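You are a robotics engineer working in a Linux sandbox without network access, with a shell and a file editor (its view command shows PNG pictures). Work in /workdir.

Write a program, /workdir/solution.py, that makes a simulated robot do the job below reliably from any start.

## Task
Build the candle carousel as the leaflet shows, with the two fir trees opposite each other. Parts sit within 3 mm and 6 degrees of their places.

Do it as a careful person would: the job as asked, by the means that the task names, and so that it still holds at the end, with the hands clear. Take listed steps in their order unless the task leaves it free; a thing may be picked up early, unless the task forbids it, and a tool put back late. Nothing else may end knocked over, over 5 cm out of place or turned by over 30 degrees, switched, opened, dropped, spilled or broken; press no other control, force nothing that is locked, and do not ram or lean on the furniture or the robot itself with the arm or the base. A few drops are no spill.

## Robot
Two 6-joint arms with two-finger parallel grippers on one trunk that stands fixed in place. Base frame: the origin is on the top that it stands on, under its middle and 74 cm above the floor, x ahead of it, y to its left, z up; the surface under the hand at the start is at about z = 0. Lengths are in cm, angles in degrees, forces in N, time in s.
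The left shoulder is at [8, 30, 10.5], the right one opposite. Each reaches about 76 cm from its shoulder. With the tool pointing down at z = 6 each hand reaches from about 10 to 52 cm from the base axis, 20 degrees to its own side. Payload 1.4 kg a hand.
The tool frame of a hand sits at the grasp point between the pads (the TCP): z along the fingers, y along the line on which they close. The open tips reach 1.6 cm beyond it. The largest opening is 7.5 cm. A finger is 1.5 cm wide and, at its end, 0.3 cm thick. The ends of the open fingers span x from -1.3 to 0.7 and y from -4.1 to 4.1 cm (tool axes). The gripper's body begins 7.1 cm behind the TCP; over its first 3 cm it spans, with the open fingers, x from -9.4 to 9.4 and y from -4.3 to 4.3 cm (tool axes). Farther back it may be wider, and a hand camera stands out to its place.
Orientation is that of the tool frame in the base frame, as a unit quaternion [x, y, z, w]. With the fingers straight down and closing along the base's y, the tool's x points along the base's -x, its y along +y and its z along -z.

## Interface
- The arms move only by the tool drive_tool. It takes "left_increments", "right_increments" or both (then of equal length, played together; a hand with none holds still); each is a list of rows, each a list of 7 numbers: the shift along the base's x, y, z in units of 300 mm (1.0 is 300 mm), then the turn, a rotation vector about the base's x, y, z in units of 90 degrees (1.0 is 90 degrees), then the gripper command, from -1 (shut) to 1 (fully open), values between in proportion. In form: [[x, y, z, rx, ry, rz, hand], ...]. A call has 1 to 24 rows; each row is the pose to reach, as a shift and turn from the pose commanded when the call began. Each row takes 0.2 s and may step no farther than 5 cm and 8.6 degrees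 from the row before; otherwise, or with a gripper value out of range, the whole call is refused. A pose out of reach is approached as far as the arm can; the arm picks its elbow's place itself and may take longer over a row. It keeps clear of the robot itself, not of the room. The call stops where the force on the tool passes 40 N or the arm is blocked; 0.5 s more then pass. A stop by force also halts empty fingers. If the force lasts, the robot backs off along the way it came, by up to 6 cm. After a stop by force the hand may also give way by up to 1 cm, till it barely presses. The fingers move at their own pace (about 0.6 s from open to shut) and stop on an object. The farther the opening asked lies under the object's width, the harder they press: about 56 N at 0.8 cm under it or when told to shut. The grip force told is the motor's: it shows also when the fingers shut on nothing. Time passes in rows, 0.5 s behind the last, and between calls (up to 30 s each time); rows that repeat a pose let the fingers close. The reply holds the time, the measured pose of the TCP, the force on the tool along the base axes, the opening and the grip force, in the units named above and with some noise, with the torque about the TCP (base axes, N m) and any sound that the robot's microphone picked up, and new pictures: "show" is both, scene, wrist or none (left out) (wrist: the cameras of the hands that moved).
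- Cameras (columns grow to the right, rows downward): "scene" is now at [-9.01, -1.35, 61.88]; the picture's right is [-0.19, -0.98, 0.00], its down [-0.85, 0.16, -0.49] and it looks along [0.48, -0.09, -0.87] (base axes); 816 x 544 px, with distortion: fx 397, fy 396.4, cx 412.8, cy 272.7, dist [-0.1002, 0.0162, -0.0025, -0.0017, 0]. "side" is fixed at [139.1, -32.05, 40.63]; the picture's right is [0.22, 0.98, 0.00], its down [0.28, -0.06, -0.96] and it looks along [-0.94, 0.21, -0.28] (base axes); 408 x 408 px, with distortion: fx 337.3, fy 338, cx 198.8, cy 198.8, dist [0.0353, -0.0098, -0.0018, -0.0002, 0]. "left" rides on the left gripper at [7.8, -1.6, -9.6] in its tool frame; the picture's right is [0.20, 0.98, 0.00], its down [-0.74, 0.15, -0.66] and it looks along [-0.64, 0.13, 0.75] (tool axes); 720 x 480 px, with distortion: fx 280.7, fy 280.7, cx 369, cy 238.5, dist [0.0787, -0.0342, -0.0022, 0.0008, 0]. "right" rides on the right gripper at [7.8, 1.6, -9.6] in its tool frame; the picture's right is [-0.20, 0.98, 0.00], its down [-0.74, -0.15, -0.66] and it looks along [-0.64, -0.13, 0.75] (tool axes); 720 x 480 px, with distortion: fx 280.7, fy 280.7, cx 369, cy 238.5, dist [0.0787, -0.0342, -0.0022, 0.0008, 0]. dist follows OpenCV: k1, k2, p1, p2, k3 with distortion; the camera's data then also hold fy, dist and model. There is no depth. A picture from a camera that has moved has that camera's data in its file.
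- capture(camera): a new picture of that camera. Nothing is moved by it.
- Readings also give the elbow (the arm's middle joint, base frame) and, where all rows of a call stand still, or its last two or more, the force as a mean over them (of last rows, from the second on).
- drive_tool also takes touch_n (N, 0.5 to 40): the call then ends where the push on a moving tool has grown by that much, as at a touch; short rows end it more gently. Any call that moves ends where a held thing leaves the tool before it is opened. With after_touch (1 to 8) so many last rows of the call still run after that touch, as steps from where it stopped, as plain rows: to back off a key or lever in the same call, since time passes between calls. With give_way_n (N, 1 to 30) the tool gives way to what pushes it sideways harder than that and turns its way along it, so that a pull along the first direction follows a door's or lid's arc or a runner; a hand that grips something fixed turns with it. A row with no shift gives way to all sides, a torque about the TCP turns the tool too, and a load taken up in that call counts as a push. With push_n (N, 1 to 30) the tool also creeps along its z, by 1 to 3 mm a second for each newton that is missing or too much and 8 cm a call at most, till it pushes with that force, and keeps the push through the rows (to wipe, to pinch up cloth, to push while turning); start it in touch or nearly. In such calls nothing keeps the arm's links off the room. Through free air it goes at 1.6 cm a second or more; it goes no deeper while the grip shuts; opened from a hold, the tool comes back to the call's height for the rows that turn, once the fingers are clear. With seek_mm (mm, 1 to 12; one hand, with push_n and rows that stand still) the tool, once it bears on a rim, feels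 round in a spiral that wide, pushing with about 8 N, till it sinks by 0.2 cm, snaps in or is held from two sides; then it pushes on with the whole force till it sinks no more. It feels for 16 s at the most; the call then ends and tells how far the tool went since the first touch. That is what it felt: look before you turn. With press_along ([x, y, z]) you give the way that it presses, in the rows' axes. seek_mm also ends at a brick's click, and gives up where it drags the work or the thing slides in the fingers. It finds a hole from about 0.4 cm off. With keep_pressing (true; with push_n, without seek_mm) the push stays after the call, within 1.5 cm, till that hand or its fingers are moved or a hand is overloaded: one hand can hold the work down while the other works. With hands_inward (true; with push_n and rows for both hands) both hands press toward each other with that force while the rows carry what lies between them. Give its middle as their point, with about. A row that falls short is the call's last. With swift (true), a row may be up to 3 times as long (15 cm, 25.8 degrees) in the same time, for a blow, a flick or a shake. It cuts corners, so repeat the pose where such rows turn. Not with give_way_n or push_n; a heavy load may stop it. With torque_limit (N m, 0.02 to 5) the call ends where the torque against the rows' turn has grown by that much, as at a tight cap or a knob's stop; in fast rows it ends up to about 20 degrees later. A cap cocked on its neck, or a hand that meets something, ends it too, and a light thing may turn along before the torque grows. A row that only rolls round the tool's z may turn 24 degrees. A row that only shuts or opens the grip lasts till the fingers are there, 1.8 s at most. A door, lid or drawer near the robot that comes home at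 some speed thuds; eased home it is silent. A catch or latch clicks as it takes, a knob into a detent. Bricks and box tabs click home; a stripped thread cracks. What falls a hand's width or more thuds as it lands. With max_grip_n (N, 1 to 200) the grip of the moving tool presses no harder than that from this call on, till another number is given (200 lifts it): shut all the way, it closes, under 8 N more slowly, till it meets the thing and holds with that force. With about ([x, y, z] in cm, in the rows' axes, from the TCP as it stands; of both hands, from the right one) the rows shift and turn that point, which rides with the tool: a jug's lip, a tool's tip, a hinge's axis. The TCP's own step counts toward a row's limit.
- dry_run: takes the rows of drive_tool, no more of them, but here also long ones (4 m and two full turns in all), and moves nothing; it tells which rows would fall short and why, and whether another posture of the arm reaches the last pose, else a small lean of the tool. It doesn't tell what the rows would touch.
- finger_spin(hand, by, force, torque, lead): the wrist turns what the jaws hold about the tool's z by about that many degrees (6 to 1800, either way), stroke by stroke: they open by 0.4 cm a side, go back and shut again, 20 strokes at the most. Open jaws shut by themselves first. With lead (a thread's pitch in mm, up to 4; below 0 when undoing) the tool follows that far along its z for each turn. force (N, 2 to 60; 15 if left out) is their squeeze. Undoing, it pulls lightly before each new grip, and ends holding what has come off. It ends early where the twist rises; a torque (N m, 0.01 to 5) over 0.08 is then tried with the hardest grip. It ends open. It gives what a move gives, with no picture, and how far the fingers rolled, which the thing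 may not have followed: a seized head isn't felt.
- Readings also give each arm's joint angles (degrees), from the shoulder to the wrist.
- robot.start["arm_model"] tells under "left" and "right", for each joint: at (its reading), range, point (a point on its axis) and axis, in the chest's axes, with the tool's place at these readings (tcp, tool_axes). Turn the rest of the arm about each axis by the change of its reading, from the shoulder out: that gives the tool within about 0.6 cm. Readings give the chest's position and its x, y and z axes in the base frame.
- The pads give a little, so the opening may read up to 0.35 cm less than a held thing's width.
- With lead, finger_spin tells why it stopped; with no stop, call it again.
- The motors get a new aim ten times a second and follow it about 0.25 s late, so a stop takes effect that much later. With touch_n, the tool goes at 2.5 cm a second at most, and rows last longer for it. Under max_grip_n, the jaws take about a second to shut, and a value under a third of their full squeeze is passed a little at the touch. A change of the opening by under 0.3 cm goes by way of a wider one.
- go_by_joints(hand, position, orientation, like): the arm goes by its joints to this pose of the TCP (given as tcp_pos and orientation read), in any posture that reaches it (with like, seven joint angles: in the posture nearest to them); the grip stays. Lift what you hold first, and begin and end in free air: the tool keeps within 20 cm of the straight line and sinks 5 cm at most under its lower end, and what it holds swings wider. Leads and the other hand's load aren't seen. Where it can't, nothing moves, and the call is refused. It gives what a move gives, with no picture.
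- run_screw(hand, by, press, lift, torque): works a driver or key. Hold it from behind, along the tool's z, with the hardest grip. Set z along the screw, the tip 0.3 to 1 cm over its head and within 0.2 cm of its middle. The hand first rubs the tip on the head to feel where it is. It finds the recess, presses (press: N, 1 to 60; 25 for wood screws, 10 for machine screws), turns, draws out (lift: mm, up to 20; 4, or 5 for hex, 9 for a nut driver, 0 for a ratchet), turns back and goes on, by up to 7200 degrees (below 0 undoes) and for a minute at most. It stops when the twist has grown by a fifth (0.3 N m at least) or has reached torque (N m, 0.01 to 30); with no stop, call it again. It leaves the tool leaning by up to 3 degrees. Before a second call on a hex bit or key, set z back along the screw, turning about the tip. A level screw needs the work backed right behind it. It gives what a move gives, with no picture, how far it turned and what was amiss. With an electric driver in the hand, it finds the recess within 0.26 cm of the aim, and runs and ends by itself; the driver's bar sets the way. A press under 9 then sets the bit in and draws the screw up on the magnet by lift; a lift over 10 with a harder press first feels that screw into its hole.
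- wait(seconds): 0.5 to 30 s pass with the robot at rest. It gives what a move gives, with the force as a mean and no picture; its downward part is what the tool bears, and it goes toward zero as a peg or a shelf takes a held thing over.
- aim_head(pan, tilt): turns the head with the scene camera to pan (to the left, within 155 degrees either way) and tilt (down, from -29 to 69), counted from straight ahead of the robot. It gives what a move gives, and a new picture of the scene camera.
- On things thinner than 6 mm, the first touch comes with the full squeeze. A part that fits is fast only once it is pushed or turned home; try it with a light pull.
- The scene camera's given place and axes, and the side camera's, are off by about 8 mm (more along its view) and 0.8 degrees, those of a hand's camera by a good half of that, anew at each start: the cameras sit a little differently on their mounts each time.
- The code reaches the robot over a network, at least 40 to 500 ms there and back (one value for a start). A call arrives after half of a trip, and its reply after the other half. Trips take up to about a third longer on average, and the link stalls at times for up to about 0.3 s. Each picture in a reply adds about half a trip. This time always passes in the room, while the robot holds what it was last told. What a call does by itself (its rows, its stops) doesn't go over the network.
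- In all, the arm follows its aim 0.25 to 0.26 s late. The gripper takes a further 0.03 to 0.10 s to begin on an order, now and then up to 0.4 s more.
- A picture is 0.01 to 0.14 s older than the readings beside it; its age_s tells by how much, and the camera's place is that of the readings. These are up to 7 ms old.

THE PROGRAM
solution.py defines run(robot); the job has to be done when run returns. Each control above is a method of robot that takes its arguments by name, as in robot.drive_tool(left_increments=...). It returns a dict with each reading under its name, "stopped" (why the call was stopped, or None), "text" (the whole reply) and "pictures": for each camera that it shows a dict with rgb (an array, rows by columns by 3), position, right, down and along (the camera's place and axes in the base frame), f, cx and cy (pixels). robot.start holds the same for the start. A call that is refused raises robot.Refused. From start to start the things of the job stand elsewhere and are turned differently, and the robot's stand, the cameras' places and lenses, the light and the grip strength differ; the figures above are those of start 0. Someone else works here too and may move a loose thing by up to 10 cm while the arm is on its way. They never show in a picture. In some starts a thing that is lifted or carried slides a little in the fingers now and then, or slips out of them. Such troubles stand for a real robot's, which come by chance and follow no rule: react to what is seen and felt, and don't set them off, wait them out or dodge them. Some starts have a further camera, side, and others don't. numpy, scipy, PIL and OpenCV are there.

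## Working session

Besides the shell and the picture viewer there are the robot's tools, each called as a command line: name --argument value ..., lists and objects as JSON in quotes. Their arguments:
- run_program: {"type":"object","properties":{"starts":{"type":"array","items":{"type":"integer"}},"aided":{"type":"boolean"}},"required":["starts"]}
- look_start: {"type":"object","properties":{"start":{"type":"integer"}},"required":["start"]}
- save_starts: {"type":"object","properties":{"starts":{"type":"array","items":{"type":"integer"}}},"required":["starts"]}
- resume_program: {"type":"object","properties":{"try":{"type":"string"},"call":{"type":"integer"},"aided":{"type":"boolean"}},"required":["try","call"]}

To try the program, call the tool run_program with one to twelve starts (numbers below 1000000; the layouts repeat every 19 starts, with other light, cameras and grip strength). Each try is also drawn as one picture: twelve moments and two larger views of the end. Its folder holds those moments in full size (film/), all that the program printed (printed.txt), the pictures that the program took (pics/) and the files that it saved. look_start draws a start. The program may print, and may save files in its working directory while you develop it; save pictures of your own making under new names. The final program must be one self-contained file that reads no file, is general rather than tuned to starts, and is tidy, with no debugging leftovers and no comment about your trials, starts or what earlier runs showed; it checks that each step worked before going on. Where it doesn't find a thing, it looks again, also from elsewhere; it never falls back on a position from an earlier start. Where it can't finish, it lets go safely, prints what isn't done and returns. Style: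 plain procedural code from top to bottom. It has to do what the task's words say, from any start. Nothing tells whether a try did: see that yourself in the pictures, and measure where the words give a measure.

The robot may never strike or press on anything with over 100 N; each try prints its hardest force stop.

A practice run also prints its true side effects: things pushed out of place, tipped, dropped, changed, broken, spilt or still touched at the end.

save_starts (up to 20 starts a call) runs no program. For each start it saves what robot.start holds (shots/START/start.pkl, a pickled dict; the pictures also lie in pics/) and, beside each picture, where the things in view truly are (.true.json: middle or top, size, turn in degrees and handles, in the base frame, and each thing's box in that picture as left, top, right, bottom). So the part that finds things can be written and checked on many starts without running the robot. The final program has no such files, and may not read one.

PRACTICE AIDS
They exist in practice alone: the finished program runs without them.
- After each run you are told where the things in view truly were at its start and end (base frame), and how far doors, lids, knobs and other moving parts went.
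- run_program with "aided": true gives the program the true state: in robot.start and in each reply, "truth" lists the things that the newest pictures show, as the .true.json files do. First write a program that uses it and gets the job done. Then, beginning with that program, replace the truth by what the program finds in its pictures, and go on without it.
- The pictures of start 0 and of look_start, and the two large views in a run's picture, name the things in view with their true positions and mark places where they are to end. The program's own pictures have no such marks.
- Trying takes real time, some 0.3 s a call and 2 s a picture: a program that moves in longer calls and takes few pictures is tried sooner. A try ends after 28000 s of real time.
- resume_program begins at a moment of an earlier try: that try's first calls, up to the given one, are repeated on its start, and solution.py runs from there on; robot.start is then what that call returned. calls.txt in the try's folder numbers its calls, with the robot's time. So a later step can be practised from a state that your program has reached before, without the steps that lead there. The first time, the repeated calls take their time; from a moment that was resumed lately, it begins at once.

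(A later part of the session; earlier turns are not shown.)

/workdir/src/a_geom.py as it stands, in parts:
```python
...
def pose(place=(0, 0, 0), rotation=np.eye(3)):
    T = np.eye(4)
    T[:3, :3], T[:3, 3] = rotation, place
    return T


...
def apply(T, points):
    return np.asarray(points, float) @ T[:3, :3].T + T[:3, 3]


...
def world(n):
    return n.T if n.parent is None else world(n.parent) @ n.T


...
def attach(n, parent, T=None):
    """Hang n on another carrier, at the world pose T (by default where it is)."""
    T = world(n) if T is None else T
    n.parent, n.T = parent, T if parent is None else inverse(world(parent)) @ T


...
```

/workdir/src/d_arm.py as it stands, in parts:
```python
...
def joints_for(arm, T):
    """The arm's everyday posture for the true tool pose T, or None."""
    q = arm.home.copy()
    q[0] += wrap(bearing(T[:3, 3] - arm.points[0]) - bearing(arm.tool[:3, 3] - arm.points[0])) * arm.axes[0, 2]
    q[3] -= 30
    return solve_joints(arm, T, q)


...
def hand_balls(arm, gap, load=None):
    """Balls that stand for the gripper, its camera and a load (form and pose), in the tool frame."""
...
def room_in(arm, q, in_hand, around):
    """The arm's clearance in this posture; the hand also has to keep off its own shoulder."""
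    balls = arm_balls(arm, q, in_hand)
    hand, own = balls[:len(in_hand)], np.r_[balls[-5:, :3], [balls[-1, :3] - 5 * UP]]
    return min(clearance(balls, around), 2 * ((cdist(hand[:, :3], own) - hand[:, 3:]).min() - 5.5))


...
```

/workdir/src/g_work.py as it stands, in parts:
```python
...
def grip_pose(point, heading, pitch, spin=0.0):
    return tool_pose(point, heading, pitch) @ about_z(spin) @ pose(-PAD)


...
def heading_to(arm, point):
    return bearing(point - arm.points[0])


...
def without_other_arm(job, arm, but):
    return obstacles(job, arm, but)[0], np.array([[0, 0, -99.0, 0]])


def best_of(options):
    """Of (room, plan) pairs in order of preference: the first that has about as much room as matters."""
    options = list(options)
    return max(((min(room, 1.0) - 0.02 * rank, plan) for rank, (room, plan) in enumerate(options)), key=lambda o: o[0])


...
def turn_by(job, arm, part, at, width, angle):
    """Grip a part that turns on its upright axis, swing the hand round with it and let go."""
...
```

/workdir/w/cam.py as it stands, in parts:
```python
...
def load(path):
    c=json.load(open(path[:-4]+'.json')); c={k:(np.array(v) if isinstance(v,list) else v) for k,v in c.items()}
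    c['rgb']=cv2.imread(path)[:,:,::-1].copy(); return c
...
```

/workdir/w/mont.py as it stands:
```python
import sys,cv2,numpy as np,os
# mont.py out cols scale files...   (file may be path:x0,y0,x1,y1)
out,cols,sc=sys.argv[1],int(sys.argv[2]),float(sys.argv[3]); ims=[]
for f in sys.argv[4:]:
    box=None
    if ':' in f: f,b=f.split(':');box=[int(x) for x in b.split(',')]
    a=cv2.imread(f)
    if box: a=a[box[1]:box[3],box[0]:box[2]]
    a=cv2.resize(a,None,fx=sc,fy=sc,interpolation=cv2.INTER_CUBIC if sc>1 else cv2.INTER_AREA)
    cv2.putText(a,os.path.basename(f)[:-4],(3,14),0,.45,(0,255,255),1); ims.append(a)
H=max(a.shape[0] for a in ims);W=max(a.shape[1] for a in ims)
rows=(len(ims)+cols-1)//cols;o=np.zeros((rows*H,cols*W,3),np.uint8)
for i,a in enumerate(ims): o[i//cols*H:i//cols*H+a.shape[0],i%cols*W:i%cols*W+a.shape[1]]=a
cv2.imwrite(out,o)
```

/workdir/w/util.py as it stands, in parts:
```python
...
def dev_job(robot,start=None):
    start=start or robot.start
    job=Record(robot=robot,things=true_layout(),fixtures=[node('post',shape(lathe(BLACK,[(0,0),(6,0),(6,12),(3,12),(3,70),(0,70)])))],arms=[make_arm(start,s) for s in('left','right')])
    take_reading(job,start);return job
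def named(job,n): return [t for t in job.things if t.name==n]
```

```bash
cd /workdir; cat src/g_work.py; cat w/harness.py; cat w/x5.py
```

```text
# ---------------------------------------------------------------- planning a grip and a view

# The point of the pads that is put on a part's grip point.
PAD = np.array([0.2, 0, 0.9])


def grip(at, width, pitches, force=25, lift=2.0, spread=0.8):
    """Where a part is gripped, its width there, the hand's pitches, and how far it is lifted to come free."""
    return Record(at=np.array(at, float), width=width, pitches=pitches, force=force, lift=lift, opening=width + 2 * spread)


GRIPS = dict(
    turntable=grip((0, 0, 7.5), 1.5, (55, 60), force=35, lift=3.0),
    tree=grip((0, 0, 1.45), 2.44, (48, 43, 53), spread=0.6),
    snowman=grip((0, 0, 1.45), 2.38, (48, 43, 53), spread=0.6),
    toadstool=grip((0, 0, 1.45), 2.5, (48, 43, 53), spread=0.6),
    candle=grip((0, 0, 3.8), 1.4, (35, 25, 45)),
    pillar=grip((0, 0, 7.5), 1.5, (30, 40, 50)),
    crossbar=grip((0, 0, 1.0), 2.4, (45, 50), force=35, spread=0.7),
    hub=grip((0, 0, 3.55), 1.58, (35, 45), force=35),
    vane=grip((1.0, 0, 1.95), 1.16, (30, 35, 40, 45, 50), force=45, spread=0.6, lift=1.5),
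)
NOT_ROUND = ("crossbar", "vane")


def grip_pose(point, heading, pitch, spin=0.0):
    return tool_pose(point, heading, pitch) @ about_z(spin) @ pose(-PAD)


def drawn_back(T):
    return raised(backed(T, 2.5), 1.5)


def other(job, arm):
    return job.arms[arm is job.arms[0]]


def heading_to(arm, point):
    return bearing(point - arm.points[0])


def headings(arm, part, T):
    """The headings from which the arm might grip the part when that is at T, the most natural first."""
    straight = heading_to(arm, T[:3, 3])
    if part.name in NOT_ROUND:
        return [straight + wrap(bearing(T[:3, 0]) - straight, 180)]
    return straight + np.array([0, 12, -12, 24, -24, 36, -36])


def room_at(arm, poses, in_hand, around):
    """The arm's least clearance in these tool poses; far below zero if one is out of reach."""
    least = 3.0
    for T in poses:
        q = joints_for(arm, T)
        if q is None:
            return -9.0
        least = min(least, room_in(arm, q, in_hand, around))
    return least


def without_other_arm(job, arm, but):
    return obstacles(job, arm, but)[0], np.array([[0, 0, -99.0, 0]])


def best_of(options):
    """Of (room, plan) pairs in order of preference: the first that has about as much room as matters."""
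    options = list(options)
    return max(((min(room, 1.0) - 0.02 * rank, plan) for rank, (room, plan) in enumerate(options)), key=lambda o: o[0])


def plan_carry(job, part, seat):
    """Choose the arm, the pitch, and the headings for taking the part and for setting it at its seat."""
    how, W, S = GRIPS[part.name], world(part), seat_pose(seat)
    plans = []
    for arm in sorted(job.arms, key=lambda arm: length(W[:3, 3] - arm.points[0])):
        around, in_hand = without_other_arm(job, arm, [part]), hand_balls(arm, how.opening)
        for pitch in how.pitches:
            def room(T, heading, rise):
                G = grip_pose(apply(T, how.at), heading, pitch)
                return room_at(arm, [G, drawn_back(G), raised(G, rise)], in_hand, around)
            take = best_of((room(W, heading, how.lift), heading) for heading in headings(arm, part, W))
            put = best_of((room(S, heading, seat.depth + 1.5), heading) for heading in headings(arm, part, S))
            plans.append((min(take[0], 0.5) + put[0] + 3 * min(take[0], put[0], 0.2) - 0.02 * len(plans),
                          Record(arm=arm, pitch=pitch, take=take[1], put=put[1], room=(take[0], put[0]))))
    return max(plans, key=lambda plan: plan[0])[1]


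def seen_share(view_from, points, hiding):
    sight = points - view_from
    return np.mean(cast(hiding, view_from, unit(sight))[0] > length(sight) - 0.3)


def watch(job, arm, spot, worker, poses):
    """Bring this hand's camera where it sees the spot from the side while the worker's hand is in those poses."""
    things, busy = obstacles(job, arm)[0], hand_balls(worker, worker.gap + 1.5, held(worker))
    around = things, np.vstack([arm_balls(worker, q, busy) for q in [worker.q] + [joints_for(worker, T) for T in poses] if q is not None])
    ghost = node("ghost", PALM, None, poses[0])
    hiding = things + [ghost] + [node("ghost", f.form, ghost, f.T) for f in worker.fingers]
    first_sight = unit((spot - apply(poses[0], worker.camera.T[:3, 3])) * [1, 1, 0])
    in_hand = hand_balls(arm, OPEN)

    def merit(T):
        C = T @ arm.camera.T
        sight, local = spot - C[:3, 3], apply(inverse(C), spot)
        aside = unit(np.cross(sight, UP))
        points = spot + np.array([aside * a + UP * b - unit(sight) * 1.5 for a in (-1, 0, 1) for b in (-0.6, 0.2, 1)])
        own = [node("own", f.form, None, T @ pose((0, sign * OPEN / 2, 0))) for f, sign in zip(arm.fingers, (1, -1))]
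        framed = local[2] > 0 and abs(local[0]) < 0.6 * local[2] and -0.6 * local[2] < local[1] < 0.1 * local[2]
        return framed * (2 * seen_share(C[:3, 3], points, hiding + own) + abs(aside @ first_sight)) - length(sight) / 30

    options = [(merit(arm.hand.T) + 0.15, arm.hand.T)]
    for turn in (0, 15, -15, 30, -30, 45, -45):
        for distance in (17, 21, 26, 32):
            for height in (2, 5, 9):
                heading = heading_to(arm, spot) + turn
                T = tool_pose((0, 0, 0), heading, 66 - np.degrees(np.arctan2(height, distance)))
                T[:3, 3] = spot + about_z(heading)[:3, :3] @ [-distance, 0, height] - apply(T, arm.camera.T[:3, 3])
                options.append((merit(T), T))
    for _, T in sorted(options, key=lambda option: -option[0]):
        if room_at(arm, [T], in_hand, around) > 1.5:
            if T is not arm.hand.T or arm.opening < OPEN:
                travel(job, arm, T, OPEN)
            return
    raise Trouble(f"no place for the {arm.side} hand to watch from")


def go(job, arm, T, opening=None):
    """Travel to T; if the other arm is in the way, that goes home first."""
    try:
        q = joints_for(arm, T)
        if q is not None and clearance(arm_balls(arm, q, hand_balls(arm, OPEN)), ([], obstacles(job, arm)[1])) < 0.1:
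            raise Trouble("the other arm is in the way")
        travel(job, arm, T, opening)
    except Trouble:
        idle = other(job, arm)
        travel(job, idle, true_pose(idle, idle.home))
        travel(job, arm, T, opening)


# ---------------------------------------------------------------- taking a part and setting it in

def seat_on(carrier, at, depth, turn=0.0):
    """A place for a part's origin on its carrier, and how far it slides in to get there."""
    return Record(carrier=carrier, T=about_z(turn, at), depth=depth)


def seat_pose(seat):
    return world(seat.carrier) @ seat.T


def on_the_mat(part, shift=0.2):
    return freedom(part, (shift, shift, 0), (0, 0, 3 * (part.name in NOT_ROUND + ("base", "turntable", "hub"))))


def in_the_hand(arm, shift, turn):
    return freedom(arm.load, (shift, shift / 4, shift), (turn / 3, turn, turn / 3), inverse(arm.load.T))


def play_of(carrier, turn=3):
    """How a part that is in place may have moved: the base slides, the turntable and the hub turn and lean."""
    if carrier is None:
        return []
    if carrier.name == "base":
        return [freedom(carrier, (0.05, 0.05, 0), (0, 0, 0.2))]
    return play_of(carrier.parent) + [freedom(carrier, 0.02, (0.5, 0.5, turn), pose((0, 0, 1)))]


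def take(job, part, plan):
    arm, how = plan.arm, GRIPS[part.name]

    skew, at = getattr(plan, 'skew', 0), getattr(plan, 'at', how.at)

    def grasp(swung=0):
        heading = headings(arm, part, world(part))[0] + skew if part.name in NOT_ROUND else plan.take
        return grip_pose(apply(world(part) @ about_z(swung), at), heading, plan.pitch)

    go(job, arm, drawn_back(grasp()), how.opening + abs(skew) * 0.08)
    look(job, [arm], [on_the_mat(part)], tag='pre')
    settle(job, arm, grasp(), within=0.12, tries=2)
    for _ in range(2):
        look(job, [arm], [on_the_mat(part, 0.1)], tag='at')
        miss = twist_between(arm.hand.T, grasp())[:3] @ arm.hand.T[:3, :3]
        if abs(miss[1]) < 0.14 and length(miss) < 0.22:
            break
        settle(job, arm, grasp(), within=0.08, tries=2)
    if skew:
        settle(job, arm, grasp(skew), within=0.1, tries=2)
    state(job, arm, grasp(), 'grasp')
    set_fingers(job, arm, 0, max_grip_n=how.force)
    state(job, arm, grasp(), 'shut')
    attach(part, arm.hand, world(part) @ about_z(getattr(plan, 'skew', 0)))
    part.T[1, 3] -= apply(part.T, getattr(plan,'at',how.at))[1]
    arm.load = part
    slide(job, arm, raised(arm.hand.T, how.lift + 0.4))
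    T0 = part.T.copy()
    edges = look(job, [arm], [in_the_hand(arm, 0.2, 3)], tag='lifted')
    log('in hand', deg(twist_between(T0, part.T)), support(edges, part), 'gap', arm.gap, truth_of(part.name))


def aim(plan, seat, height):
    """The hand's pose that holds its load this high over the seat."""
    part, S = plan.arm.load, seat_pose(seat) @ pose((0, 0, height))
    if part.name in NOT_ROUND:
        yaw = getattr(seat, 'yaw', None)
        return S @ about_z(0 if yaw is None else yaw - bearing(S[:3, 0])) @ inverse(part.T)
    return S @ about_z(plan.put + 90 - bearing(S[:3, 0]) - bearing(inverse(part.T)[:3, 1])) @ inverse(part.T)


def off_seat(part, seat):
    M = inverse(seat_pose(seat)) @ world(part)
    return M[:3, 3], lean(M)


def line_up(job, plan, seat, slack=1):
    arm, part, watcher = plan.arm, plan.arm.load, other(job, plan.arm)
    for k in range(5):
        T0 = part.T.copy()
        edges = look(job, [arm, watcher], play_of(seat.carrier) + [in_the_hand(arm, *((0.3, 4) if k == 0 and slack else (0.1, 1.2)))], tag='over')
        off, tilt = off_seat(part, seat)
        turn = np.degrees(length(twist_between(arm.hand.T, aim(plan, seat, 0))[3:]))
        log('over', off, round(tilt, 1), round(turn, 1), 'in hand', deg(twist_between(T0, part.T)), np.round(support(edges, part), 2), np.round(support(edges, seat.carrier), 2))
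        if length(off[:2]) < 0.1 and tilt < 1.2 and off[2] < seat.depth + 0.6:
            return
        settle(job, arm, aim(plan, seat, seat.depth + 0.3), within=0.05, tries=3)


def press(job, plan, seat, height, wiggle=0):
    arm, T = plan.arm, aim(plan, seat, height)
    if wiggle:
        follow(job, arm, [pose((*p, 0)) @ T for p in circle(wiggle, range(0, 420, 60))] + [T])
    else:
        slide(job, arm, T, step=0.3)
    log('press', round(height, 2), wiggle, *off_seat(arm.load, seat), job.reply[arm.side + '_contact_force'])
    return off_seat(arm.load, seat)[0][2]


def enter(job, plan, seat):
    for attempt in range(6):
        line_up(job, plan, seat, not attempt)
        if press(job, plan, seat, seat.depth - 0.55) < seat.depth - 0.25 or press(job, plan, seat, seat.depth - 0.55, 0.15) < seat.depth - 0.25:
            return
        look(job, [plan.arm, other(job, plan.arm)], play_of(seat.carrier) + [in_the_hand(plan.arm, 0.15, 2)], tag='missed')
        log('missed', *off_seat(plan.arm.load, seat))
        settle(job, plan.arm, aim(plan, seat, seat.depth + 0.3), within=0.08, tries=2)
    raise Trouble('does not enter')


def set_in(job, plan, seat, first=None):
    arm, part, watcher = plan.arm, plan.arm.load, other(job, plan.arm)
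    top = first or seat
    over = aim(plan, top, top.depth + 1.3)
    watch(job, watcher, apply(seat_pose(top), (0, 0, top.depth)), arm, [aim(plan, seat, seat.depth), aim(plan, seat, 0), over, drawn_back(aim(plan, seat, 0))])
    go(job, arm, over)
    if first:
        enter(job, plan, first)
        press(job, plan, first, 0)
        settle(job, arm, aim(plan, seat, seat.depth + 0.4), within=0.08, tries=2)
    enter(job, plan, seat)
    if press(job, plan, seat, -0.5) > 0.12: press(job, plan, seat, -0.6, 0.2)
    look(job, [arm, watcher], play_of(seat.carrier) + [in_the_hand(arm, 0.15, 2)], tag='in')
    log('in', *off_seat(part, seat), truth_of(part.name))
    slide(job, arm, aim(plan, seat, off_seat(part, seat)[0][2] - 0.2))
    set_fingers(job, arm, GRIPS[part.name].opening)
    arm.load = None
    attach(part, seat.carrier)
    slide(job, arm, drawn_back(arm.hand.T))
    edges = look(job, [arm, watcher], play_of(seat.carrier) + [freedom(part, (0.1, 0.1, 0.3), 2)], tag='out')
    log('out', *off_seat(part, seat), np.round(support(edges, part), 2), truth_of(part.name), truth_of('base'), truth_of('turntable'))


def turn_by(job, arm, part, at, width, angle):
    """Grip a part that turns on its upright axis, swing the hand round with it and let go."""
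    point = apply(world(part), (0, 0, at))
    straight, around = heading_to(arm, point), without_other_arm(job, arm, [part])
    in_hand = hand_balls(arm, width + 1.3)
    _, (first, pitch) = best_of(
        (room_at(arm, [T for a in (0, angle / 2, angle) for G in [grip_pose(point, straight + shift + a - angle / 2, pitch)]
                       for T in (G, backed(G, 3))], in_hand, around), (straight + shift - angle / 2, pitch))
        for pitch in (35, 45, 55) for shift in (0, 15, -15))
    go(job, arm, backed(grip_pose(point, first, pitch), 3), width + 1.3)
    look(job, [arm], play_of(part), tag='turn')
    point = apply(world(part), (0, 0, at))
    settle(job, arm, grip_pose(point, first, pitch), within=0.08, tries=3)
    set_fingers(job, arm, 0, max_grip_n=15)
    state(job, arm, grip_pose(point, first, pitch), 'turn shut')
    follow(job, arm, [grip_pose(point, first + a, pitch) for a in np.linspace(0, angle, 2 + int(abs(angle) / 4))[1:]])
    state(job, arm, grip_pose(point, first + angle, pitch), 'turned')
    part.T = part.T @ about_z(angle)
    set_fingers(job, arm, width + 1.3)
    slide(job, arm, backed(arm.hand.T, 3))
    T0 = part.T.copy()
    look(job, job.arms, play_of(part, 8), tag='turned')
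    log('turned', angle, deg(twist_between(T0, part.T)), truth_of('turntable'), truth_of('hub'))

exec(open('/workdir/w/util.py').read())
LOGF=open('log.txt','a');DEV=Record(calls=0,looks=0,truth=None,last=None)
def log(*a): print(f'[{DEV.calls}]',*a,file=LOGF,flush=True)
class Spy:
    def __init__(s,r): s._r=r;s.start=r.start;s.Refused=r.Refused
    def __getattr__(s,n):
        f=getattr(s._r,n)
        def g(**k):
            r=f(**k);DEV.calls+=1;DEV.last=r
            if r.get('truth'): DEV.truth=r['truth']
            if r.get('stopped') or 'out of reach' in r['text']: log('STOPPED',n,r['stopped'],[l for l in r['text'].split('\n') if not l.startswith(('left_','right_','chest','head','time'))])
            return r
        return g
def truth_of(name):
    return ' '.join(f"<{t['centre']} {t['yaw']:.0f} t{t['tilt']} {t['foot_top_z']}>" for t in DEV.truth or [] if name in t['name'] and (len([u for u in DEV.truth if name in u['name']])<3 or t['foot_top_z'][0]>1.2))
def deg(t): return t*np.repeat([1,57.3],3)
_look=look
def look(job,arms,*a,tag='',**k):
    before=[x.hand.T.copy() for x in arms];E=_look(job,arms,*a,**k)
    for x,B,e in zip(arms,before,E):
        draw(e.view,E,f'v{DEV.calls:03d}{x.side[0]}.jpg',box=(0,0,720,360),flip=True)
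        log('look',tag,x.side,'found',int(e.found.sum()),'of',int(e.weight.sum()),'moved',deg(twist_between(B,x.hand.T)),'rest',deg(x.last_miss))
    return E
def state(job,arm,T,tag=''):
    r=job.reply;log(tag,arm.side,'miss',deg(twist_between(T,arm.hand.T)),'F',r[arm.side+'_contact_force'],r.get(arm.side+'_mean force',''),'gap',arm.gap,r[arm.side+'_grasp_force'])
Record.__reduce__=lambda s:(SimpleNamespace,(),s.__dict__)
class Unp(pickle.Unpickler):
    def find_class(s,m,n): return Record if n=='SimpleNamespace' else super().find_class(m,n)
def checkpoint(job,name):
    r=job.robot;job.robot=None;rep=job.reply;job.reply=None;pickle.dump((job,DEV.calls),open(f'ck_{name}.pkl','wb'));job.robot=r;job.reply=rep;log('CHECKPOINT',name)
def restore(robot,path):
    job,DEV.calls=Unp(open('/workdir/runs/'+path,'rb')).load();job.robot=robot
    for t in job.things: t.form=FORMS.get(t.name,t.form)
    for a in job.arms: a.lag=np.zeros(6)
    for t in job.things: t.T=pose(t.T[:3,3],turned(turn_of(t.T)))
    if 'left_tcp_pos' in robot.start: take_reading(job,robot.start)
    return job
def warm_up(job):
    L,R=job.arms
    for arm in job.arms: log('camera',find_camera(arm,view_of(job.robot.start['pictures'][arm.side],arm.camera)))
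    for arm,poses in((R,[((36,-20,15),22,20),((33,-16,14),45,45),((44,-18,13),10,35)]),(L,[((40,14,15),-35,25),((30,10,17),-50,45),((26,18,14),-35,20)])):
        for p in poses: travel(job,arm,tool_pose(*p));look(job,[arm],tag='warm')
def run(robot):
    import traceback
    try: run_(robot)
    except Exception as e: log('CRASH',traceback.format_exc()[-1500:]);print('CRASH',repr(e)[:200])
_plan_path=plan_path
def plan_path(job,arm,goal,gap):
    try: return _plan_path(job,arm,goal,gap)
    except Trouble:
        around,in_hand=obstacles(job,arm),hand_balls(arm,max(gap,arm.gap),held(arm))
        for q in(arm.q,goal):
            B=arm_balls(arm,q,in_hand);T=true_pose(arm,q)
            log('NOPATH',arm.side,q.round(),T[:3,3],[(t.name,round(c,2)) for t in around[0] for c in[(distance_to(t,B[:,:3])-B[:,3]).min()] if c<2],'other',round(clearance(B,([],around[1])),2))
        raise
def carry(job,part,seat,first=None,**kw):
    plan=plan_carry(job,part,seat);plan.__dict__.update(kw);log('PLAN',part.name,plan.arm.side,plan.pitch,round(plan.take),round(plan.put),np.round(plan.room,2))
    take(job,part,plan);set_in(job,plan,seat,first)
_play=play;PL=[]
def play(job,arm,poses,**k):
    q0=arm.q;s=_play(job,arm,poses,**k);r=job.reply
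    PL.append(dict(call=DEV.calls,side=arm.side,n=len(poses),cmd=solve_joints(arm,arm.command,arm.q,False),q0=q0,q=arm.q,read=solve_joints(arm,read_pose(r,arm.side),arm.q,False),F=np.r_[r[arm.side+'_contact_force'],r[arm.side+'_moment']],J=jacobian(*chain(arm,arm.q)),tq=weight_torques(arm,arm.q)))
    pickle.dump(PL,open('pl.pkl','wb'));return s
def run_(robot):
    st=int(os.getcwd().split('start')[-1].split('_')[0])
    robot=Spy(robot);job=restore(robot,{1:'011_start1/ck_tt.pkl',2:'011_start2/ck_h.pkl'}[st]);L,R=job.arms
    tt,=named(job,'turntable');base,=named(job,'base');hub,=named(job,'hub')
    if st==1:
        figs=[named(job,'toadstool')[0],named(job,'tree')[1],named(job,'snowman')[0],named(job,'tree')[0]]
        near=heading_to(L,place(base))+180
        k0=int(np.argmin([abs(wrap(bearing(world(tt)[:2,:2]@p)-near)) for p in PEGS]))
        for k,f in enumerate(figs):
            p=PEGS[(k0+k)%4];a=wrap(near-bearing(world(tt)[:2,:2]@p))
            if abs(a)>25: turn_by(job,L,tt,15,.62,a)
            carry(job,f,seat_on(tt,(*p,DISC_TOP),.72));checkpoint(job,f'f{k}')
    if st==2:
        near=heading_to(R,place(base))+180;k0=int(round((near-bearing(world(hub)[:3,0]))/60));V=named(job,'vane')
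        for n,(i,x,skew,pitch) in enumerate([(3,1,0,40),(4,1,0,40),(5,1,-15,42),(0,1,0,44),(1,1.4,-25,47),(2,2.8,-35,52)]):
            k=k0+n;seat=seat_on(hub,(*circle(2.15,[60*k])[0],1.6),.94,60*k);a=wrap(near-bearing(seat_pose(seat)[:3,0]))
            if abs(a)>27: turn_by(job,R,hub,4.45,1.58,a)
            plan=Record(arm=R,pitch=pitch,skew=skew,at=np.array([x,0,1.95]));log('VANE',n)
            take(job,V[i],plan);set_in(job,plan,seat);checkpoint(job,f'v{n}')
```

```bash
cd /workdir; cat w/util.py w/dev2.py w/fake.py w/x2.py mk w/lg; nproc; ls runs
```

```text
import json,pickle,glob,os,time,sys
np.set_printoptions(suppress=True,linewidth=170,precision=2)
def loadpic(path):
    c=json.load(open(path[:-4]+'.json')); c['rgb']=cv2.imread(path)[:,:,::-1].copy(); return c
def draw(view,all_edges,path=None,sc=2,box=None,flip=False):
    a=cv2.resize((255*(np.clip(view.rgb[:,:,::-1],0,255)/255)**.8).astype(np.uint8),None,fx=sc,fy=sc,interpolation=cv2.INTER_CUBIC)
    for e in all_edges:
        if e.view is not view or not len(e.owner): continue
        px=(project(view,edge_points(e))+.5)*sc-.5; f=getattr(e,'found',e.weight)/e.weight
        for p,w in zip(px,f): cv2.circle(a,tuple(np.rint(p*8).astype(int)),6,(0,255,255) if w>.4 else (255,0,255),-1,cv2.LINE_AA,3)
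    if box: a=a[box[1]*sc:box[3]*sc,box[0]*sc:box[2]*sc]
    if flip: a=a[::-1,::-1]
    if path: cv2.imwrite(path,a)
    return a
def tile(ims,cols,path):
    H=max(a.shape[0] for a in ims);W=max(a.shape[1] for a in ims)
    o=np.zeros(((len(ims)+cols-1)//cols*H,cols*W,3),np.uint8)
    for i,a in enumerate(ims): o[i//cols*H:i//cols*H+a.shape[0],i%cols*W:i%cols*W+a.shape[1]]=a
    cv2.imwrite(path,o)
def true_layout():
    N=[];add=lambda n,x,y,z=.7,a=135:N.append(node(n,FORMS[n],None,about_z(a,(x,y,z))))
    add('mat',43.1,-7.75);add('base',41,-9.9);add('turntable',23.3,-2.8);add('stand',23.3,-2.8)
    add('tree',35.4,7.1);add('tree',31.5,11);add('snowman',27.6,14.8);add('toadstool',23.7,18.7)
    for x,y in[(40.7,12.4),(36.8,16.3),(32.9,20.2),(29,24)]: add('candle',x,y);add('candle_ring',x,y)
    for x,y in[(15.6,2.8),(11.3,7.1)]: add('pillar',x,y,.9);add('pillar_ring',x,y)
    add('crossbar',24.4,8.8);add('hub',59.04,-7.4)
    for cx,cy in((70.75,-17.6),(60.52,-27.87)):
        for k in(-1,0,1): add('vane',cx+4.95*k,cy-4.95*k,1.1,-135)
        add('rack',cx,cy,.7,-135)
    return N
def dev_job(robot,start=None):
    start=start or robot.start
    job=Record(robot=robot,things=true_layout(),fixtures=[node('post',shape(lathe(BLACK,[(0,0),(6,0),(6,12),(3,12),(3,70),(0,70)])))],arms=[make_arm(start,s) for s in('left','right')])
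    take_reading(job,start);return job
def named(job,n): return [t for t in job.things if t.name==n]
import json,pickle,glob,os,time,sys
for f in sorted(glob.glob('/workdir/src/*.py')): exec(compile(open(f).read(),f,'exec'))
exec(open('/workdir/w/util.py').read())
# smoke test: ideal arms, pictures are blank so every fit stays where it is.  usage: python3 w/fake.py START
import sys,os,pickle,time,numpy as np
st=int(sys.argv[1]);d=f'/tmp/fake_start{st}';os.makedirs(d,exist_ok=True);os.chdir(d)
for f in os.listdir('.'): os.remove(f)
G={};exec(compile(open('/workdir/solution.py').read(),'solution.py','exec'),G);globals().update({k:v for k,v in G.items() if not k.startswith('__')})
class Fake:
    class Refused(Exception): pass
    def __init__(s):
        s.start=pickle.load(open('/workdir/shots/1/start.pkl','rb'));s.r=dict(s.start);s.rows=0;s.calls=0;s.pics=0
        s.arm={k:make_arm(s.start,k) for k in('left','right')};s.cmd={k:read_pose(s.start,k) for k in s.arm}
    def drive_tool(s,**k):
        s.calls+=1;n=0
        for side,a in s.arm.items():
            rows=k.get(side+'_increments')
            if not rows: continue
            assert 1<=len(rows)<=24;P=s.cmd[side];n=len(rows)
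            for r in rows:
                T=twisted(s.cmd[side],np.array(r[:6])*np.repeat([30,np.pi/2],3));t=twist_between(P,T);P=T
                assert length(t[:3])<=5 and np.degrees(length(t[3:]))<=8.6 and -1<=r[6]<=1,(t,r)
                q=solve_joints(a,T,a.q,truly=False);assert q is not None;a.q=q
            s.cmd[side]=T;s.r[side+'_tcp_pos']=list(T[:3,3]);s.r[side+'_orientation']=list(Rotation.from_matrix(T[:3,:3]).as_quat())
            s.r[side+'_joint angles']=list(np.insert(a.q,2,0));s.r[side+'_finger_gap']=max((r[6]+1)*3.75,1.3)
        s.rows+=n;s.r['text']='';return dict(s.r)
    def capture(s,camera):
        s.pics+=1;p=dict(s.start['pictures'][camera]);p['rgb']=p['rgb']*0+100;return dict(pictures={camera:p},text='')
    def wait(s,seconds): return dict(s.r)
r=Fake()
if len(sys.argv)>2:
    ck=Unp(open('/workdir/runs/'+sys.argv[2],'rb')).load()[0]
    for a in ck.arms: r.arm[a.side].q=a.q;r.cmd[a.side]=a.command;r.drive_tool(**{a.side+'_increments':[[0]*6+[1]]})
    r.start=dict(r.r)
t=time.time()
try: G['run'](r)
finally: print('calls',r.calls,'rows',r.rows,'pics',r.pics,'cpu',round(time.time()-t))
def run_(robot):
    st=int(os.getcwd().split('start')[-1])
    robot=Spy(robot);job=dev_job(robot);L,R=job.arms;warm_up(job)
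    tt,=named(job,'turntable');base,=named(job,'base');hub,=named(job,'hub')
    if st in(1,2): carry(job,tt,seat_on(base,(0,0,2.41),1.68));checkpoint(job,'tt')
    if st==1:
        figs=[named(job,'toadstool')[0],named(job,'tree')[1],named(job,'snowman')[0],named(job,'tree')[0]]
        near=heading_to(L,place(base))+180
        k0=int(np.argmin([abs(wrap(bearing(world(tt)[:2,:2]@p)-near)) for p in PEGS]))
        for k,f in enumerate(figs):
            p=PEGS[(k0+k)%4];a=wrap(near-bearing(world(tt)[:2,:2]@p))
            if abs(a)>25: turn_by(job,L,tt,15,.62,a)
            carry(job,f,seat_on(tt,(*p,DISC_TOP),.72));checkpoint(job,f'f{k}')
    if st==2:
        for c,k in zip(named(job,'pillar'),(1,0)): carry(job,c,seat_on(base,(*SOCKETS[k],2.55),1.2));checkpoint(job,f'p{k}')
        first=seat_on(tt,(0,0,15.3),1.8);first.yaw=bearing(world(base)[:3,0])
        carry(job,named(job,'crossbar')[0],seat_on(base,(0,0,15.25),1.2),first);checkpoint(job,'x')
        carry(job,hub,seat_on(tt,(0,0,15.6),1.5));checkpoint(job,'h')
    if st==3:
        for c,k in zip(named(job,'candle')[::-1],(2,1,3,0)): carry(job,c,seat_on(base,(*CUPS[k],2.38),1.45));checkpoint(job,f'c{k}')
    if st==4:
        V=named(job,'vane');hs=lambda k:seat_on(hub,(*circle(2.25,[60*k])[0],1.6),.94,60*k)
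        hub.T0=hub.T.copy()
        carry(job,V[3],hs(1),arm=R,pitch=40);checkpoint(job,'v0')
        carry(job,V[4],hs(2),arm=R,pitch=45);checkpoint(job,'v1')
#!/bin/bash
cd /workdir; cat src/*.py w/harness.py "$@" > solution.py
#!/bin/bash
# lg RUNDIR [from] [to]: compact log
python3 - "$@" <<'P'
import sys,re
d=sys.argv[1];a=int(sys.argv[2]) if len(sys.argv)>2 else 13;b=int(sys.argv[3]) if len(sys.argv)>3 else 9999;looks=len(sys.argv)>4
for l in open(f'/workdir/runs/{d}/log.txt'):
    m=re.match(r'\[(\d+)\]',l)
    if not m or not a<=int(m[1])<=b or (' look ' in l and not looks) or 'CHECKP' in l: continue
    l=re.sub(r'np\.float64|array','',l);l=re.sub(r'(\d\.\d\d)\d+',r'\1',l);l=re.sub(r'\b0\.(\d)',r'.\1',l);l=re.sub(r' +',' ',l).replace('[ ','[').replace(' ]',']').replace(', ',' ')
    print(l.rstrip()[:190])
P
2
003_start7
004_start4
004_start7
005_start7
006_start0
006_start1
006_start2
006_start3
006_start5
006_start6
007_start1
008_start1
009_start1
009_start2
009_start3
009_start5
010_start1
010_start2
010_start3
010_start5
011_start1
011_start2
011_start3
011_start4
012_start1
012_start3
012_start4
013_start1
013_start3
014_start1
015_start2
```

View /workdir/start0/pics/000_scene.png

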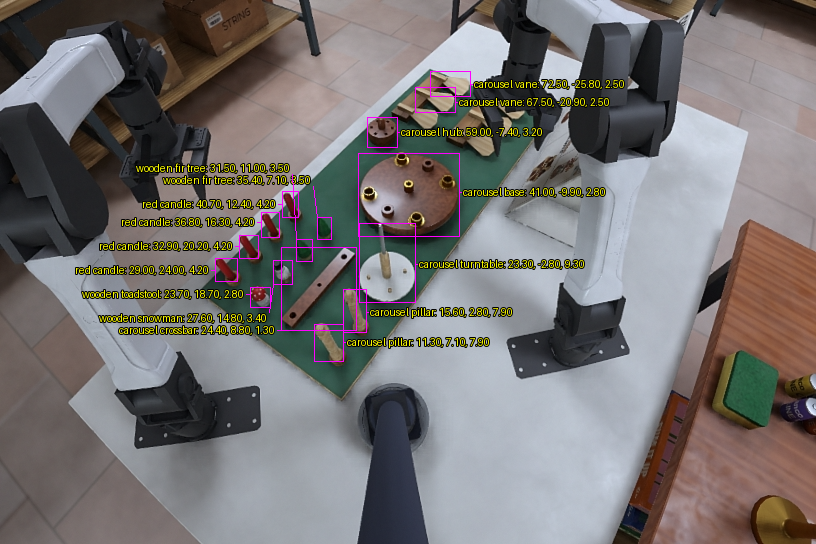

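```bash
cd /workdir; ls -la runs/014_start1 runs/015_start2 | head -30; ls runs/011_start1 | grep -v jpg; cat > w/t24.py <<'E'
exec(open('/workdir/w/dev2.py').read())
st=pickle.load(open('/workdir/shots/1/start.pkl','rb'))
job=dev_job(None,st);L,R=job.arms
print(L.limits,L.points,L.axes,L.home)
tt,=named(job,'turntable');base,=named(job,'base');attach(tt,base,world(base)@pose((0,0,2.41)))
for arm in (L,R):
  for at,w in((5,1.5),(8,1.5),(15,.62)):
    point=apply(world(tt),(0,0,at));s=heading_to(arm,point);around=without_other_arm(job,arm,[tt]);ih=hand_balls(arm,w+1.3)
    for pitch in(15,25,35,45,55):
        o=[]
        for d in(-60,-45,-30,0,30,45,60):
            q=joints_for(arm,grip_pose(point,s+d,pitch))
            o.append('  --  ' if q is None else f'{room_in(arm,q,ih,around):.1f}/{(np.minimum(q-arm.limits[:,0],arm.limits[:,1]-q)).min():.0f}')
        print(arm.side,at,pitch,o)
E
OMP_NUM_THREADS=1 python3 w/t24.py
```

```text
runs/014_start1:
total 1708
drwxr-xr-x  4 agent agent    4096 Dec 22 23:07 .
drwxr-xr-x 33 agent agent    4096 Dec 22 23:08 ..
-rw-r--r--  1 agent agent     860 Jan  1  1970 calls.txt
drwxr-xr-x  2 agent agent    4096 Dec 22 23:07 film
-rw-r--r--  1 agent agent 1648182 Jan  1  1970 film.png
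-rw-r--r--  1 agent agent    1720 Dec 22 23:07 log.txt
drwxr-xr-x  2 agent agent    4096 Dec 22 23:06 pics
-rw-r--r--  1 agent agent    2615 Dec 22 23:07 pl.pkl
-rw-r--r--  1 agent agent      56 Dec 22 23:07 printed.txt
-rw-r--r--  1 agent agent   63846 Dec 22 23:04 solution.py

runs/015_start2:
total 15460
drwxr-xr-x  4 agent agent    4096 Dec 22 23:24 .
drwxr-xr-x 33 agent agent    4096 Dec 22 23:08 ..
-rw-r--r--  1 agent agent    7217 Jan  1  1970 calls.txt
-rw-r--r--  1 agent agent  111384 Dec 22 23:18 ck_over.pkl
drwxr-xr-x  2 agent agent    4096 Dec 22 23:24 film
-rw-r--r--  1 agent agent 1709669 Jan  1  1970 film.png
-rw-r--r--  1 agent agent   12359 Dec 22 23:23 log.txt
drwxr-xr-x  2 agent agent    4096 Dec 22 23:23 pics
-rw-r--r--  1 agent agent   51760 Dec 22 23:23 pl.pkl
-rw-r--r--  1 agent agent       0 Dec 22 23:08 printed.txt
-rw-r--r--  1 agent agent   63846 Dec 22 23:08 solution.py
-rw-r--r--  1 agent agent  194553 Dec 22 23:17 v213r.jpg
-rw-r--r--  1 agent agent  173704 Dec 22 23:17 v215r.jpg
-rw-r--r--  1 agent agent  187328 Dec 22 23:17 v218r.jpg
-rw-r--r--  1 agent agent  219919 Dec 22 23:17 v222l.jpg
calls.txt
ck_tt.pkl
film
film.png
log.txt
pics
printed.txt
solution.py
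[[-148.  173.]
 [ -88.  118.]
 [   2.  175.]
 [ -88.   88.]
 [   2.  178.]
 [-118.  118.]] [[ 6.   29.99  6.4 ]
 [ 8.   29.97 10.49]
 [19.18 29.9  34.41]
 [44.38 29.75 35.42]
 [48.11 29.73 27.91]
 [44.06 29.74 24.49]] [[ 0.    0.   -1.  ]
 [ 0.01  1.    0.  ]
 [ 0.01  1.    0.  ]
 [ 0.01  1.    0.  ]
 [ 1.   -0.01 -0.03]
 [ 0.03  0.    1.  ]] [ 0.36 25.05 76.42 80.23 89.79  0.44]
left 5 15 ['  --  ', '  --  ', '  --  ', '  --  ', '  --  ', '  --  ', '  --  ']
left 5 25 ['  --  ', '  --  ', '2.6/18', '2.6/26', '2.6/18', '  --  ', '  --  ']
left 5 35 ['2.7/11', '2.7/30', '2.7/41', '2.7/49', '2.7/41', '2.7/30', '2.7/11']
left 5 45 ['2.7/26', '2.7/46', '2.7/59', '2.7/68', '2.7/59', '2.7/46', '2.7/26']
left 5 55 ['2.7/37', '2.7/46', '2.0/58', '2.7/72', '2.7/58', '2.7/46', '2.7/37']
left 8 15 ['  --  ', '  --  ', '  --  ', '  --  ', '  --  ', '  --  ', '  --  ']
left 8 25 ['  --  ', '  --  ', '  --  ', '3.0/14', '  --  ', '  --  ', '  --  ']
left 8 35 ['  --  ', '3.0/21', '3.0/33', '3.0/42', '3.0/33', '3.0/21', '  --  ']
left 8 45 ['3.0/17', '3.0/39', '3.0/52', '3.0/62', '3.0/52', '3.0/39', '3.0/17']
left 8 55 ['3.0/31', '3.0/46', '3.0/58', '3.0/77', '3.0/58', '3.0/46', '3.0/31']
left 15 15 ['  --  ', '  --  ', '  --  ', '  --  ', '  --  ', '  --  ', '  --  ']
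left 15 25 ['  --  ', '  --  ', '  --  ', '  --  ', '  --  ', '  --  ', '  --  ']
left 15 35 ['  --  ', '  --  ', '  --  ', '3.0/20', '  --  ', '  --  ', '  --  ']
left 15 45 ['  --  ', '3.0/18', '3.0/35', '3.0/45', '3.0/35', '3.0/18', '  --  ']
left 15 55 ['  --  ', '3.0/40', '3.0/55', '3.0/66', '3.0/55', '3.0/40', '  --  ']
right 5 15 ['2.7/20', '2.7/24', '2.7/27', '2.7/29', '2.7/27', '2.7/24', '2.7/20']
right 5 25 ['2.6/27', '2.6/34', '2.6/40', '2.6/44', '2.6/40', '2.6/34', '2.6/27']
right 5 35 ['2.7/33', '2.7/45', '2.7/53', '2.7/59', '2.7/53', '2.7/45', '2.7/33']
right 5 45 ['2.7/40', '2.7/52', '2.7/59', '2.7/53', '2.7/59', '2.7/52', '2.7/40']
right 5 55 ['2.7/35', '2.7/43', '2.7/48', '2.7/41', '2.7/48', '2.7/43', '2.7/35']
right 8 15 ['3.0/13', '3.0/17', '3.0/20', '3.0/22', '3.0/20', '3.0/17', '3.0/13']
right 8 25 ['3.0/20', '3.0/28', '3.0/33', '3.0/38', '3.0/33', '3.0/28', '3.0/20']
right 8 35 ['3.0/27', '3.0/38', '3.0/46', '3.0/53', '3.0/46', '3.0/38', '3.0/27']
right 8 45 ['3.0/33', '3.0/49', '3.0/60', '3.0/58', '3.0/60', '3.0/49', '3.0/33']
right 8 55 ['3.0/35', '3.0/43', '3.0/53', '3.0/46', '3.0/53', '3.0/43', '3.0/35']
right 15 15 ['  --  ', '  --  ', '  --  ', '3.0/3', '  --  ', '  --  ', '  --  ']
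right 15 25 ['3.0/2', '3.0/10', '3.0/16', '3.0/21', '3.0/16', '3.0/10', '3.0/2']
right 15 35 ['3.0/10', '3.0/22', '3.0/30', '3.0/37', '3.0/30', '3.0/22', '3.0/10']
right 15 45 ['3.0/17', '3.0/33', '3.0/44', '3.0/52', '3.0/44', '3.0/33', '3.0/17']
right 15 55 ['3.0/24', '3.0/43', '3.0/56', '3.0/60', '3.0/56', '3.0/43', '3.0/24']
```

```bash
cd /workdir; python3 - <<'E'
import re
p='src/g_work.py';s=open(p).read()
s=s.replace("""        least = min(least, room_in(arm, q, in_hand, around))
    return least""","""        least = min(least, room_in(arm, q, in_hand, around), np.abs(q[:, None] - arm.limits).min() / 12)
    return least""")
s=s.replace("""def best_of(options):""","""def best_of(options, plenty=1.6):""").replace("min(room, 1.0) - 0.02 * rank","min(room, plenty) - 0.02 * rank")
s=s.replace("for pitch in (35, 45, 55) for shift in (0, 15, -15))","for pitch in (45, 55, 35) for shift in (0, 15, -15))")
open(p,'w').write(s)
p='w/x5.py';s=open(p).read()
s=s.replace("turn_by(job,L,tt,15,.62,a)","turn_by(job,R,tt,8.4,1.5,a)")
open(p,'w').write(s)
E
export OMP_NUM_THREADS=1; ./mk w/x5.py; (python3 w/fake.py 1 011_start1/ck_tt.pkl &  python3 w/fake.py 2 011_start2/ck_h.pkl; wait); grep -v look /tmp/fake_start1/log.txt | grep -E "PLAN|CRASH|NOPATH|turned" | cut -c1-200; tail -2 /tmp/fake_start2/log.txt | cut -c1-200
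```

```text
calls 107 rows 580 pics 57 cpu 47
calls 164 rows 769 pics 87 cpu 56
[40] PLAN toadstool left 48 -9 -50 [0.68 0.74]
[82] turned right miss [ 0.01  0.04 -0.02 -0.22  0.06 -0.06] F [-0.4, 0.3, -0.4]  gap 1.3 0.0
[86] turned -109.75249780439776 [-0.  0.  0.  0.  0.  0.]  
[86] PLAN tree left 48 -37 -49 [0.74 0.74]
[125] turned right miss [ 0.01  0.06 -0.02 -0.19  0.07 -0.08] F [-0.4, 0.3, -0.4]  gap 1.3 0.0
[129] turned -89.99999190857648 [0. 0. 0. 0. 0. 0.]  
[129] PLAN snowman left 48 -35 -49 [0.74 0.74]
[167] turned right miss [ 0.01  0.05 -0.03 -0.19  0.13 -0.1 ] F [-0.4, 0.3, -0.4]  gap 1.3 0.0
[171] turned -90.00000000000387 [ 0. -0.  0.  0.  0.  0.]  
[171] PLAN tree left 48 -38 -49 [0.74 0.74]
[453] out [-0.06  0.08 -0.96] 0.5787111411662494 [  0.  228.5]   
[453] CHECKPOINT v5
```

resume_program --try "runs/011_start1" --call 40 --aided true

```text
start 1: the program ran to its end; ended at 78 s after 4 calls; force stops 0; side effects: none; picture: runs/016_start1/film.png
truly, at the start (base frame, cm): carousel base middle [41.0, -9.9, 2.8], turned 135.0 degrees; carousel turntable middle [23.3, -2.8, 9.3], turned 135.0 degrees; wooden fir tree middle [35.4, 7.1, 3.5], turned 135.0 degrees; wooden snowman middle [27.6, 14.8, 3.4], turned 135.0 degrees; wooden fir tree middle [31.5, 11.0, 3.5], turned 135.0 degrees; wooden toadstool middle [23.7, 18.7, 2.8], turned 135.0 degrees; red candle middle [40.7, 12.4, 4.2], turned 135.0 degrees; red candle middle [36.8, 16.3, 4.2], turned 135.0 degrees; red candle middle [32.9, 20.2, 4.2], turned 135.0 degrees; red candle middle [29.0, 24.0, 4.2], turned 135.0 degrees; carousel pillar middle [15.6, 2.8, 7.9], turned 135.0 degrees; carousel pillar middle [11.3, 7.1, 7.9], turned 135.0 degrees;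 carousel crossbar middle [24.4, 8.8, 1.3], turned 135.0 degrees; carousel hub middle [59.0, -7.4, 3.2], turned 135.0 degrees; carousel vane middle [72.5, -25.8, 2.5], turned -135.0 degrees; carousel vane middle [67.5, -20.9, 2.5], turned -135.0 degrees
truly, at the end (base frame, cm): carousel base middle [41.0, -9.9, 2.8], turned 135.0 degrees; carousel turntable middle [41.0, -9.9, 11.7], turned 106.0 degrees; wooden fir tree middle [35.4, 7.1, 3.5], turned 135.0 degrees; wooden snowman middle [27.6, 14.8, 3.4], turned 135.0 degrees; wooden fir tree middle [31.5, 11.0, 3.5], turned 135.0 degrees; wooden toadstool middle [23.7, 18.7, 2.8], turned 135.0 degrees; red candle middle [40.7, 12.4, 4.2], turned 135.0 degrees; red candle middle [36.8, 16.3, 4.2], turned 135.0 degrees; red candle middle [32.9, 20.2, 4.2], turned 135.0 degrees; red candle middle [29.0, 24.0, 4.2], turned 135.0 degrees; carousel pillar middle [15.6, 2.8, 7.9], turned 135.0 degrees; carousel pillar middle [11.3, 7.1, 7.9], turned 135.0 degrees; carousel crossbar middle [24.4, 8.8, 1.3], turned 135.0 degrees; carousel hub middle [59.0, -7.4, 3.2], turned 135.0 degrees; carousel vane middle [72.5, -25.8, 2.5], turned -135.0 degrees; carousel vane middle [67.5, -20.9, 2.5], turned -135.0 degrees
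CRASH Trouble('the left arm was stopped: out of reach')
```

resume_program --try "runs/011_start2" --call 204 --aided true

```text
start 2: the program ran to its end; ended at 374 s after 32 calls; force stops 0; side effects: carousel hub is still touched; picture: runs/017_start2/film.png
truly, at the start (base frame, cm): carousel base middle [41.0, -9.9, 2.8], turned 135.0 degrees; carousel turntable middle [23.3, -2.8, 9.3], turned 135.0 degrees; wooden fir tree middle [35.4, 7.1, 3.5], turned 135.0 degrees; wooden snowman middle [27.6, 14.8, 3.4], turned 135.0 degrees; wooden fir tree middle [31.5, 11.0, 3.5], turned 135.0 degrees; wooden toadstool middle [23.7, 18.7, 2.8], turned 135.0 degrees; red candle middle [40.7, 12.4, 4.2], turned 135.0 degrees; red candle middle [36.8, 16.3, 4.2], turned 135.0 degrees; red candle middle [32.9, 20.2, 4.2], turned 135.0 degrees; red candle middle [29.0, 24.0, 4.2], turned 135.0 degrees; carousel pillar middle [15.6, 2.8, 7.9], turned 135.0 degrees; carousel pillar middle [11.3, 7.1, 7.9], turned 135.0 degrees; carousel crossbar middle [24.4, 8.8, 1.3], turned 135.0 degrees; carousel hub middle [59.0, -7.4, 3.2], turned 135.0 degrees; carousel vane middle [72.5, -25.8, 2.5], turned -135.0 degrees; carousel vane middle [67.5, -20.9, 2.5], turned -135.0 degrees
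truly, at the end (base frame, cm): carousel base middle [41.0, -9.9, 2.8], turned 135.0 degrees; carousel turntable middle [41.0, -9.9, 11.7], turned 108.0 degrees; wooden fir tree middle [35.4, 7.1, 3.5], turned 135.0 degrees; wooden snowman middle [27.6, 14.8, 3.4], turned 135.0 degrees; wooden fir tree middle [31.5, 11.0, 3.5], turned 135.0 degrees; wooden toadstool middle [23.7, 18.7, 2.8], turned 135.0 degrees; red candle middle [40.7, 12.4, 4.2], turned 135.0 degrees; red candle middle [36.8, 16.3, 4.2], turned 135.0 degrees; red candle middle [32.9, 20.2, 4.2], turned 135.0 degrees; red candle middle [29.0, 24.0, 4.2], turned 135.0 degrees; carousel pillar middle [45.9, -14.7, 10.3], turned 83.0 degrees; carousel pillar middle [36.2, -5.1, 10.3], turned 163.0 degrees; carousel crossbar middle [41.1, -9.9, 16.6], turned 135.0 degrees; carousel hub middle [41.0, -9.9, 21.1], turned 59.0 degrees; carousel vane middle [72.5, -25.8, 2.5], turned -136.0 degrees; carousel vane middle [67.5, -20.8, 2.5], turned -136.0 degrees
CRASH Trouble('the right arm was stopped: out of reach')
```

```bash
cd /workdir; w/lg 016_start1 0 999 1; cat runs/016_start1/calls.txt | tail -6 | cut -c1-200; w/lg 017_start2 0 999
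```

```text
[40] PLAN toadstool left 48 -9 -50 [.68 .74]
[43] look pre left found 658 of 1192 moved [-.12 -.13 .01 .44 -.11 -.39] rest [-.04 -.09 -.02 .12 -.06 -.31]
[44] STOPPED drive_tool None ["left hand out of reach approached as far as the arm can: row 1 (row 1: the arm would meet the robot's body; short by .5 cm and .0 degrees)" "left joints allow 
[44] CRASH Traceback (most recent call last):
39 67.3 s capture
40 67.5 s capture
41 75.0 s drive_tool
42 76.2 s drive_tool
43 76.3 s capture
44 77.7 s drive_tool
[204] VANE 0
[208] grasp right miss [-.07 -.13 .06 -.19 -.07 .11] F [.9 -.3 1.0] gap 2.39 .0
[209] shut right miss [-.08 -.12 -.04 -.04 -.12 -.2] F [-2.0 -.7 .7] [-.95 -.62 .55] gap 1.11 45.0
[211] in hand [-.09 .04 -.15 .27 -.81 -.46] ((.47) (223.5)) gap 1.11 <[72.5 -25.8 2.5] -136 t1 [1.0 3.9]> <[67.5 -20.8 2.5] -136 t1 [1.0 3.9]>
[215] over [.13 .14 2.53] .6 1.2 in hand [.02 -.01 .01 .46 .17 -.26] [.61 346.5] [.65 208.]
[220] over [.01 -0. 1.27] .2 .3 in hand [-0. 0. -0. -.07 0. .12] [.6 337.5] [.65 209.5]
[221] press .39 0 [.02 -.03 .49] .06 [2.2 1.3 2.2]
[222] press -.5 0 [-.11 .07 -.06] .59 [2.2 .6 2.3]
[224] in [-.02 -.06 .02] 1.30 <[72.5 -25.8 2.5] -136 t1 [1.0 3.9]> <[67.5 -20.8 2.5] -136 t1 [1.0 3.9]>
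[229] out [-.02 .02 .06] 3.95 [.7 327.] <[72.5 -25.8 2.5] -136 t1 [1.0 4.0]> <[67.5 -20.8 2.5] -136 t1 [1.0 4.0]> <[41.0 -9.9 2.8] 135 t0 [.7 4.8]> <[41.0 -9.9 11.7] 108 t0 [3.1 20.2]>
[235] turn shut right miss [.06 -.04 -.07 -.08 .2 -.17] F [-.3 .3 1.0] [-.01 .21 .35] gap 1.47 12.1
[236] STOPPED drive_tool None ['right hand out of reach approached as far as the arm can: row 16 (row 16: the arm would meet the other arm; short by .0 cm and 5.0 degrees)' "right joints all
[236] CRASH Traceback (most recent call last):
```

```bash
cd /workdir; grep STOPPED runs/016_start1/log.txt runs/017_start2/log.txt | cut -c1-700; grep -h STOPPED runs/0{09,10,11,12,13,14,15}*/log.txt | cut -c1-330; python3 w/mont.py w/a.png 2 0.9 runs/016_start1/film/$(ls runs/016_start1/film | tail -1) runs/017_start2/film/$(ls runs/017_start2/film | tail -1); ls runs/017_start2/film
```

```text
runs/016_start1/log.txt:[44] STOPPED drive_tool None ["left hand out of reach, approached as far as the arm can: row 1 (row 1: the arm would meet the robot's body; short by 0.5 cm and 0.0 degrees)", "left joints allow a turn about the tool's z of: [10.0, -90.0]"]
runs/017_start2/log.txt:[236] STOPPED drive_tool None ['right hand out of reach, approached as far as the arm can: row 16 (row 16: the arm would meet the other arm; short by 0.0 cm and 5.0 degrees)', "right joints allow a turn about the tool's z of: [100.0, 0.0]"]
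[41] STOPPED drive_tool None ["left hand out of reach, approached as far as the arm can: row 22 (row 22: the arm would meet the robot's body; short by 0.8 cm and 1.0 degrees)", "left joints allow a turn about the tool's z of: [0.0, -140.0]"]
[44] STOPPED drive_tool None ["left hand out of reach, approached as far as the arm can: row 1 (row 1: the arm would meet the robot's body; short by 1.2 cm and 2.0 degrees)", "left joints allow a turn about the tool's z of: [0.0, -140.0]"]
00_324s.png
01_324s.png
02_343s.png
03_343s.png
04_343s.png
05_343s.png
06_363s.png
07_363s.png
08_363s.png
09_363s.png
10_374s.png
11_374s.png
```

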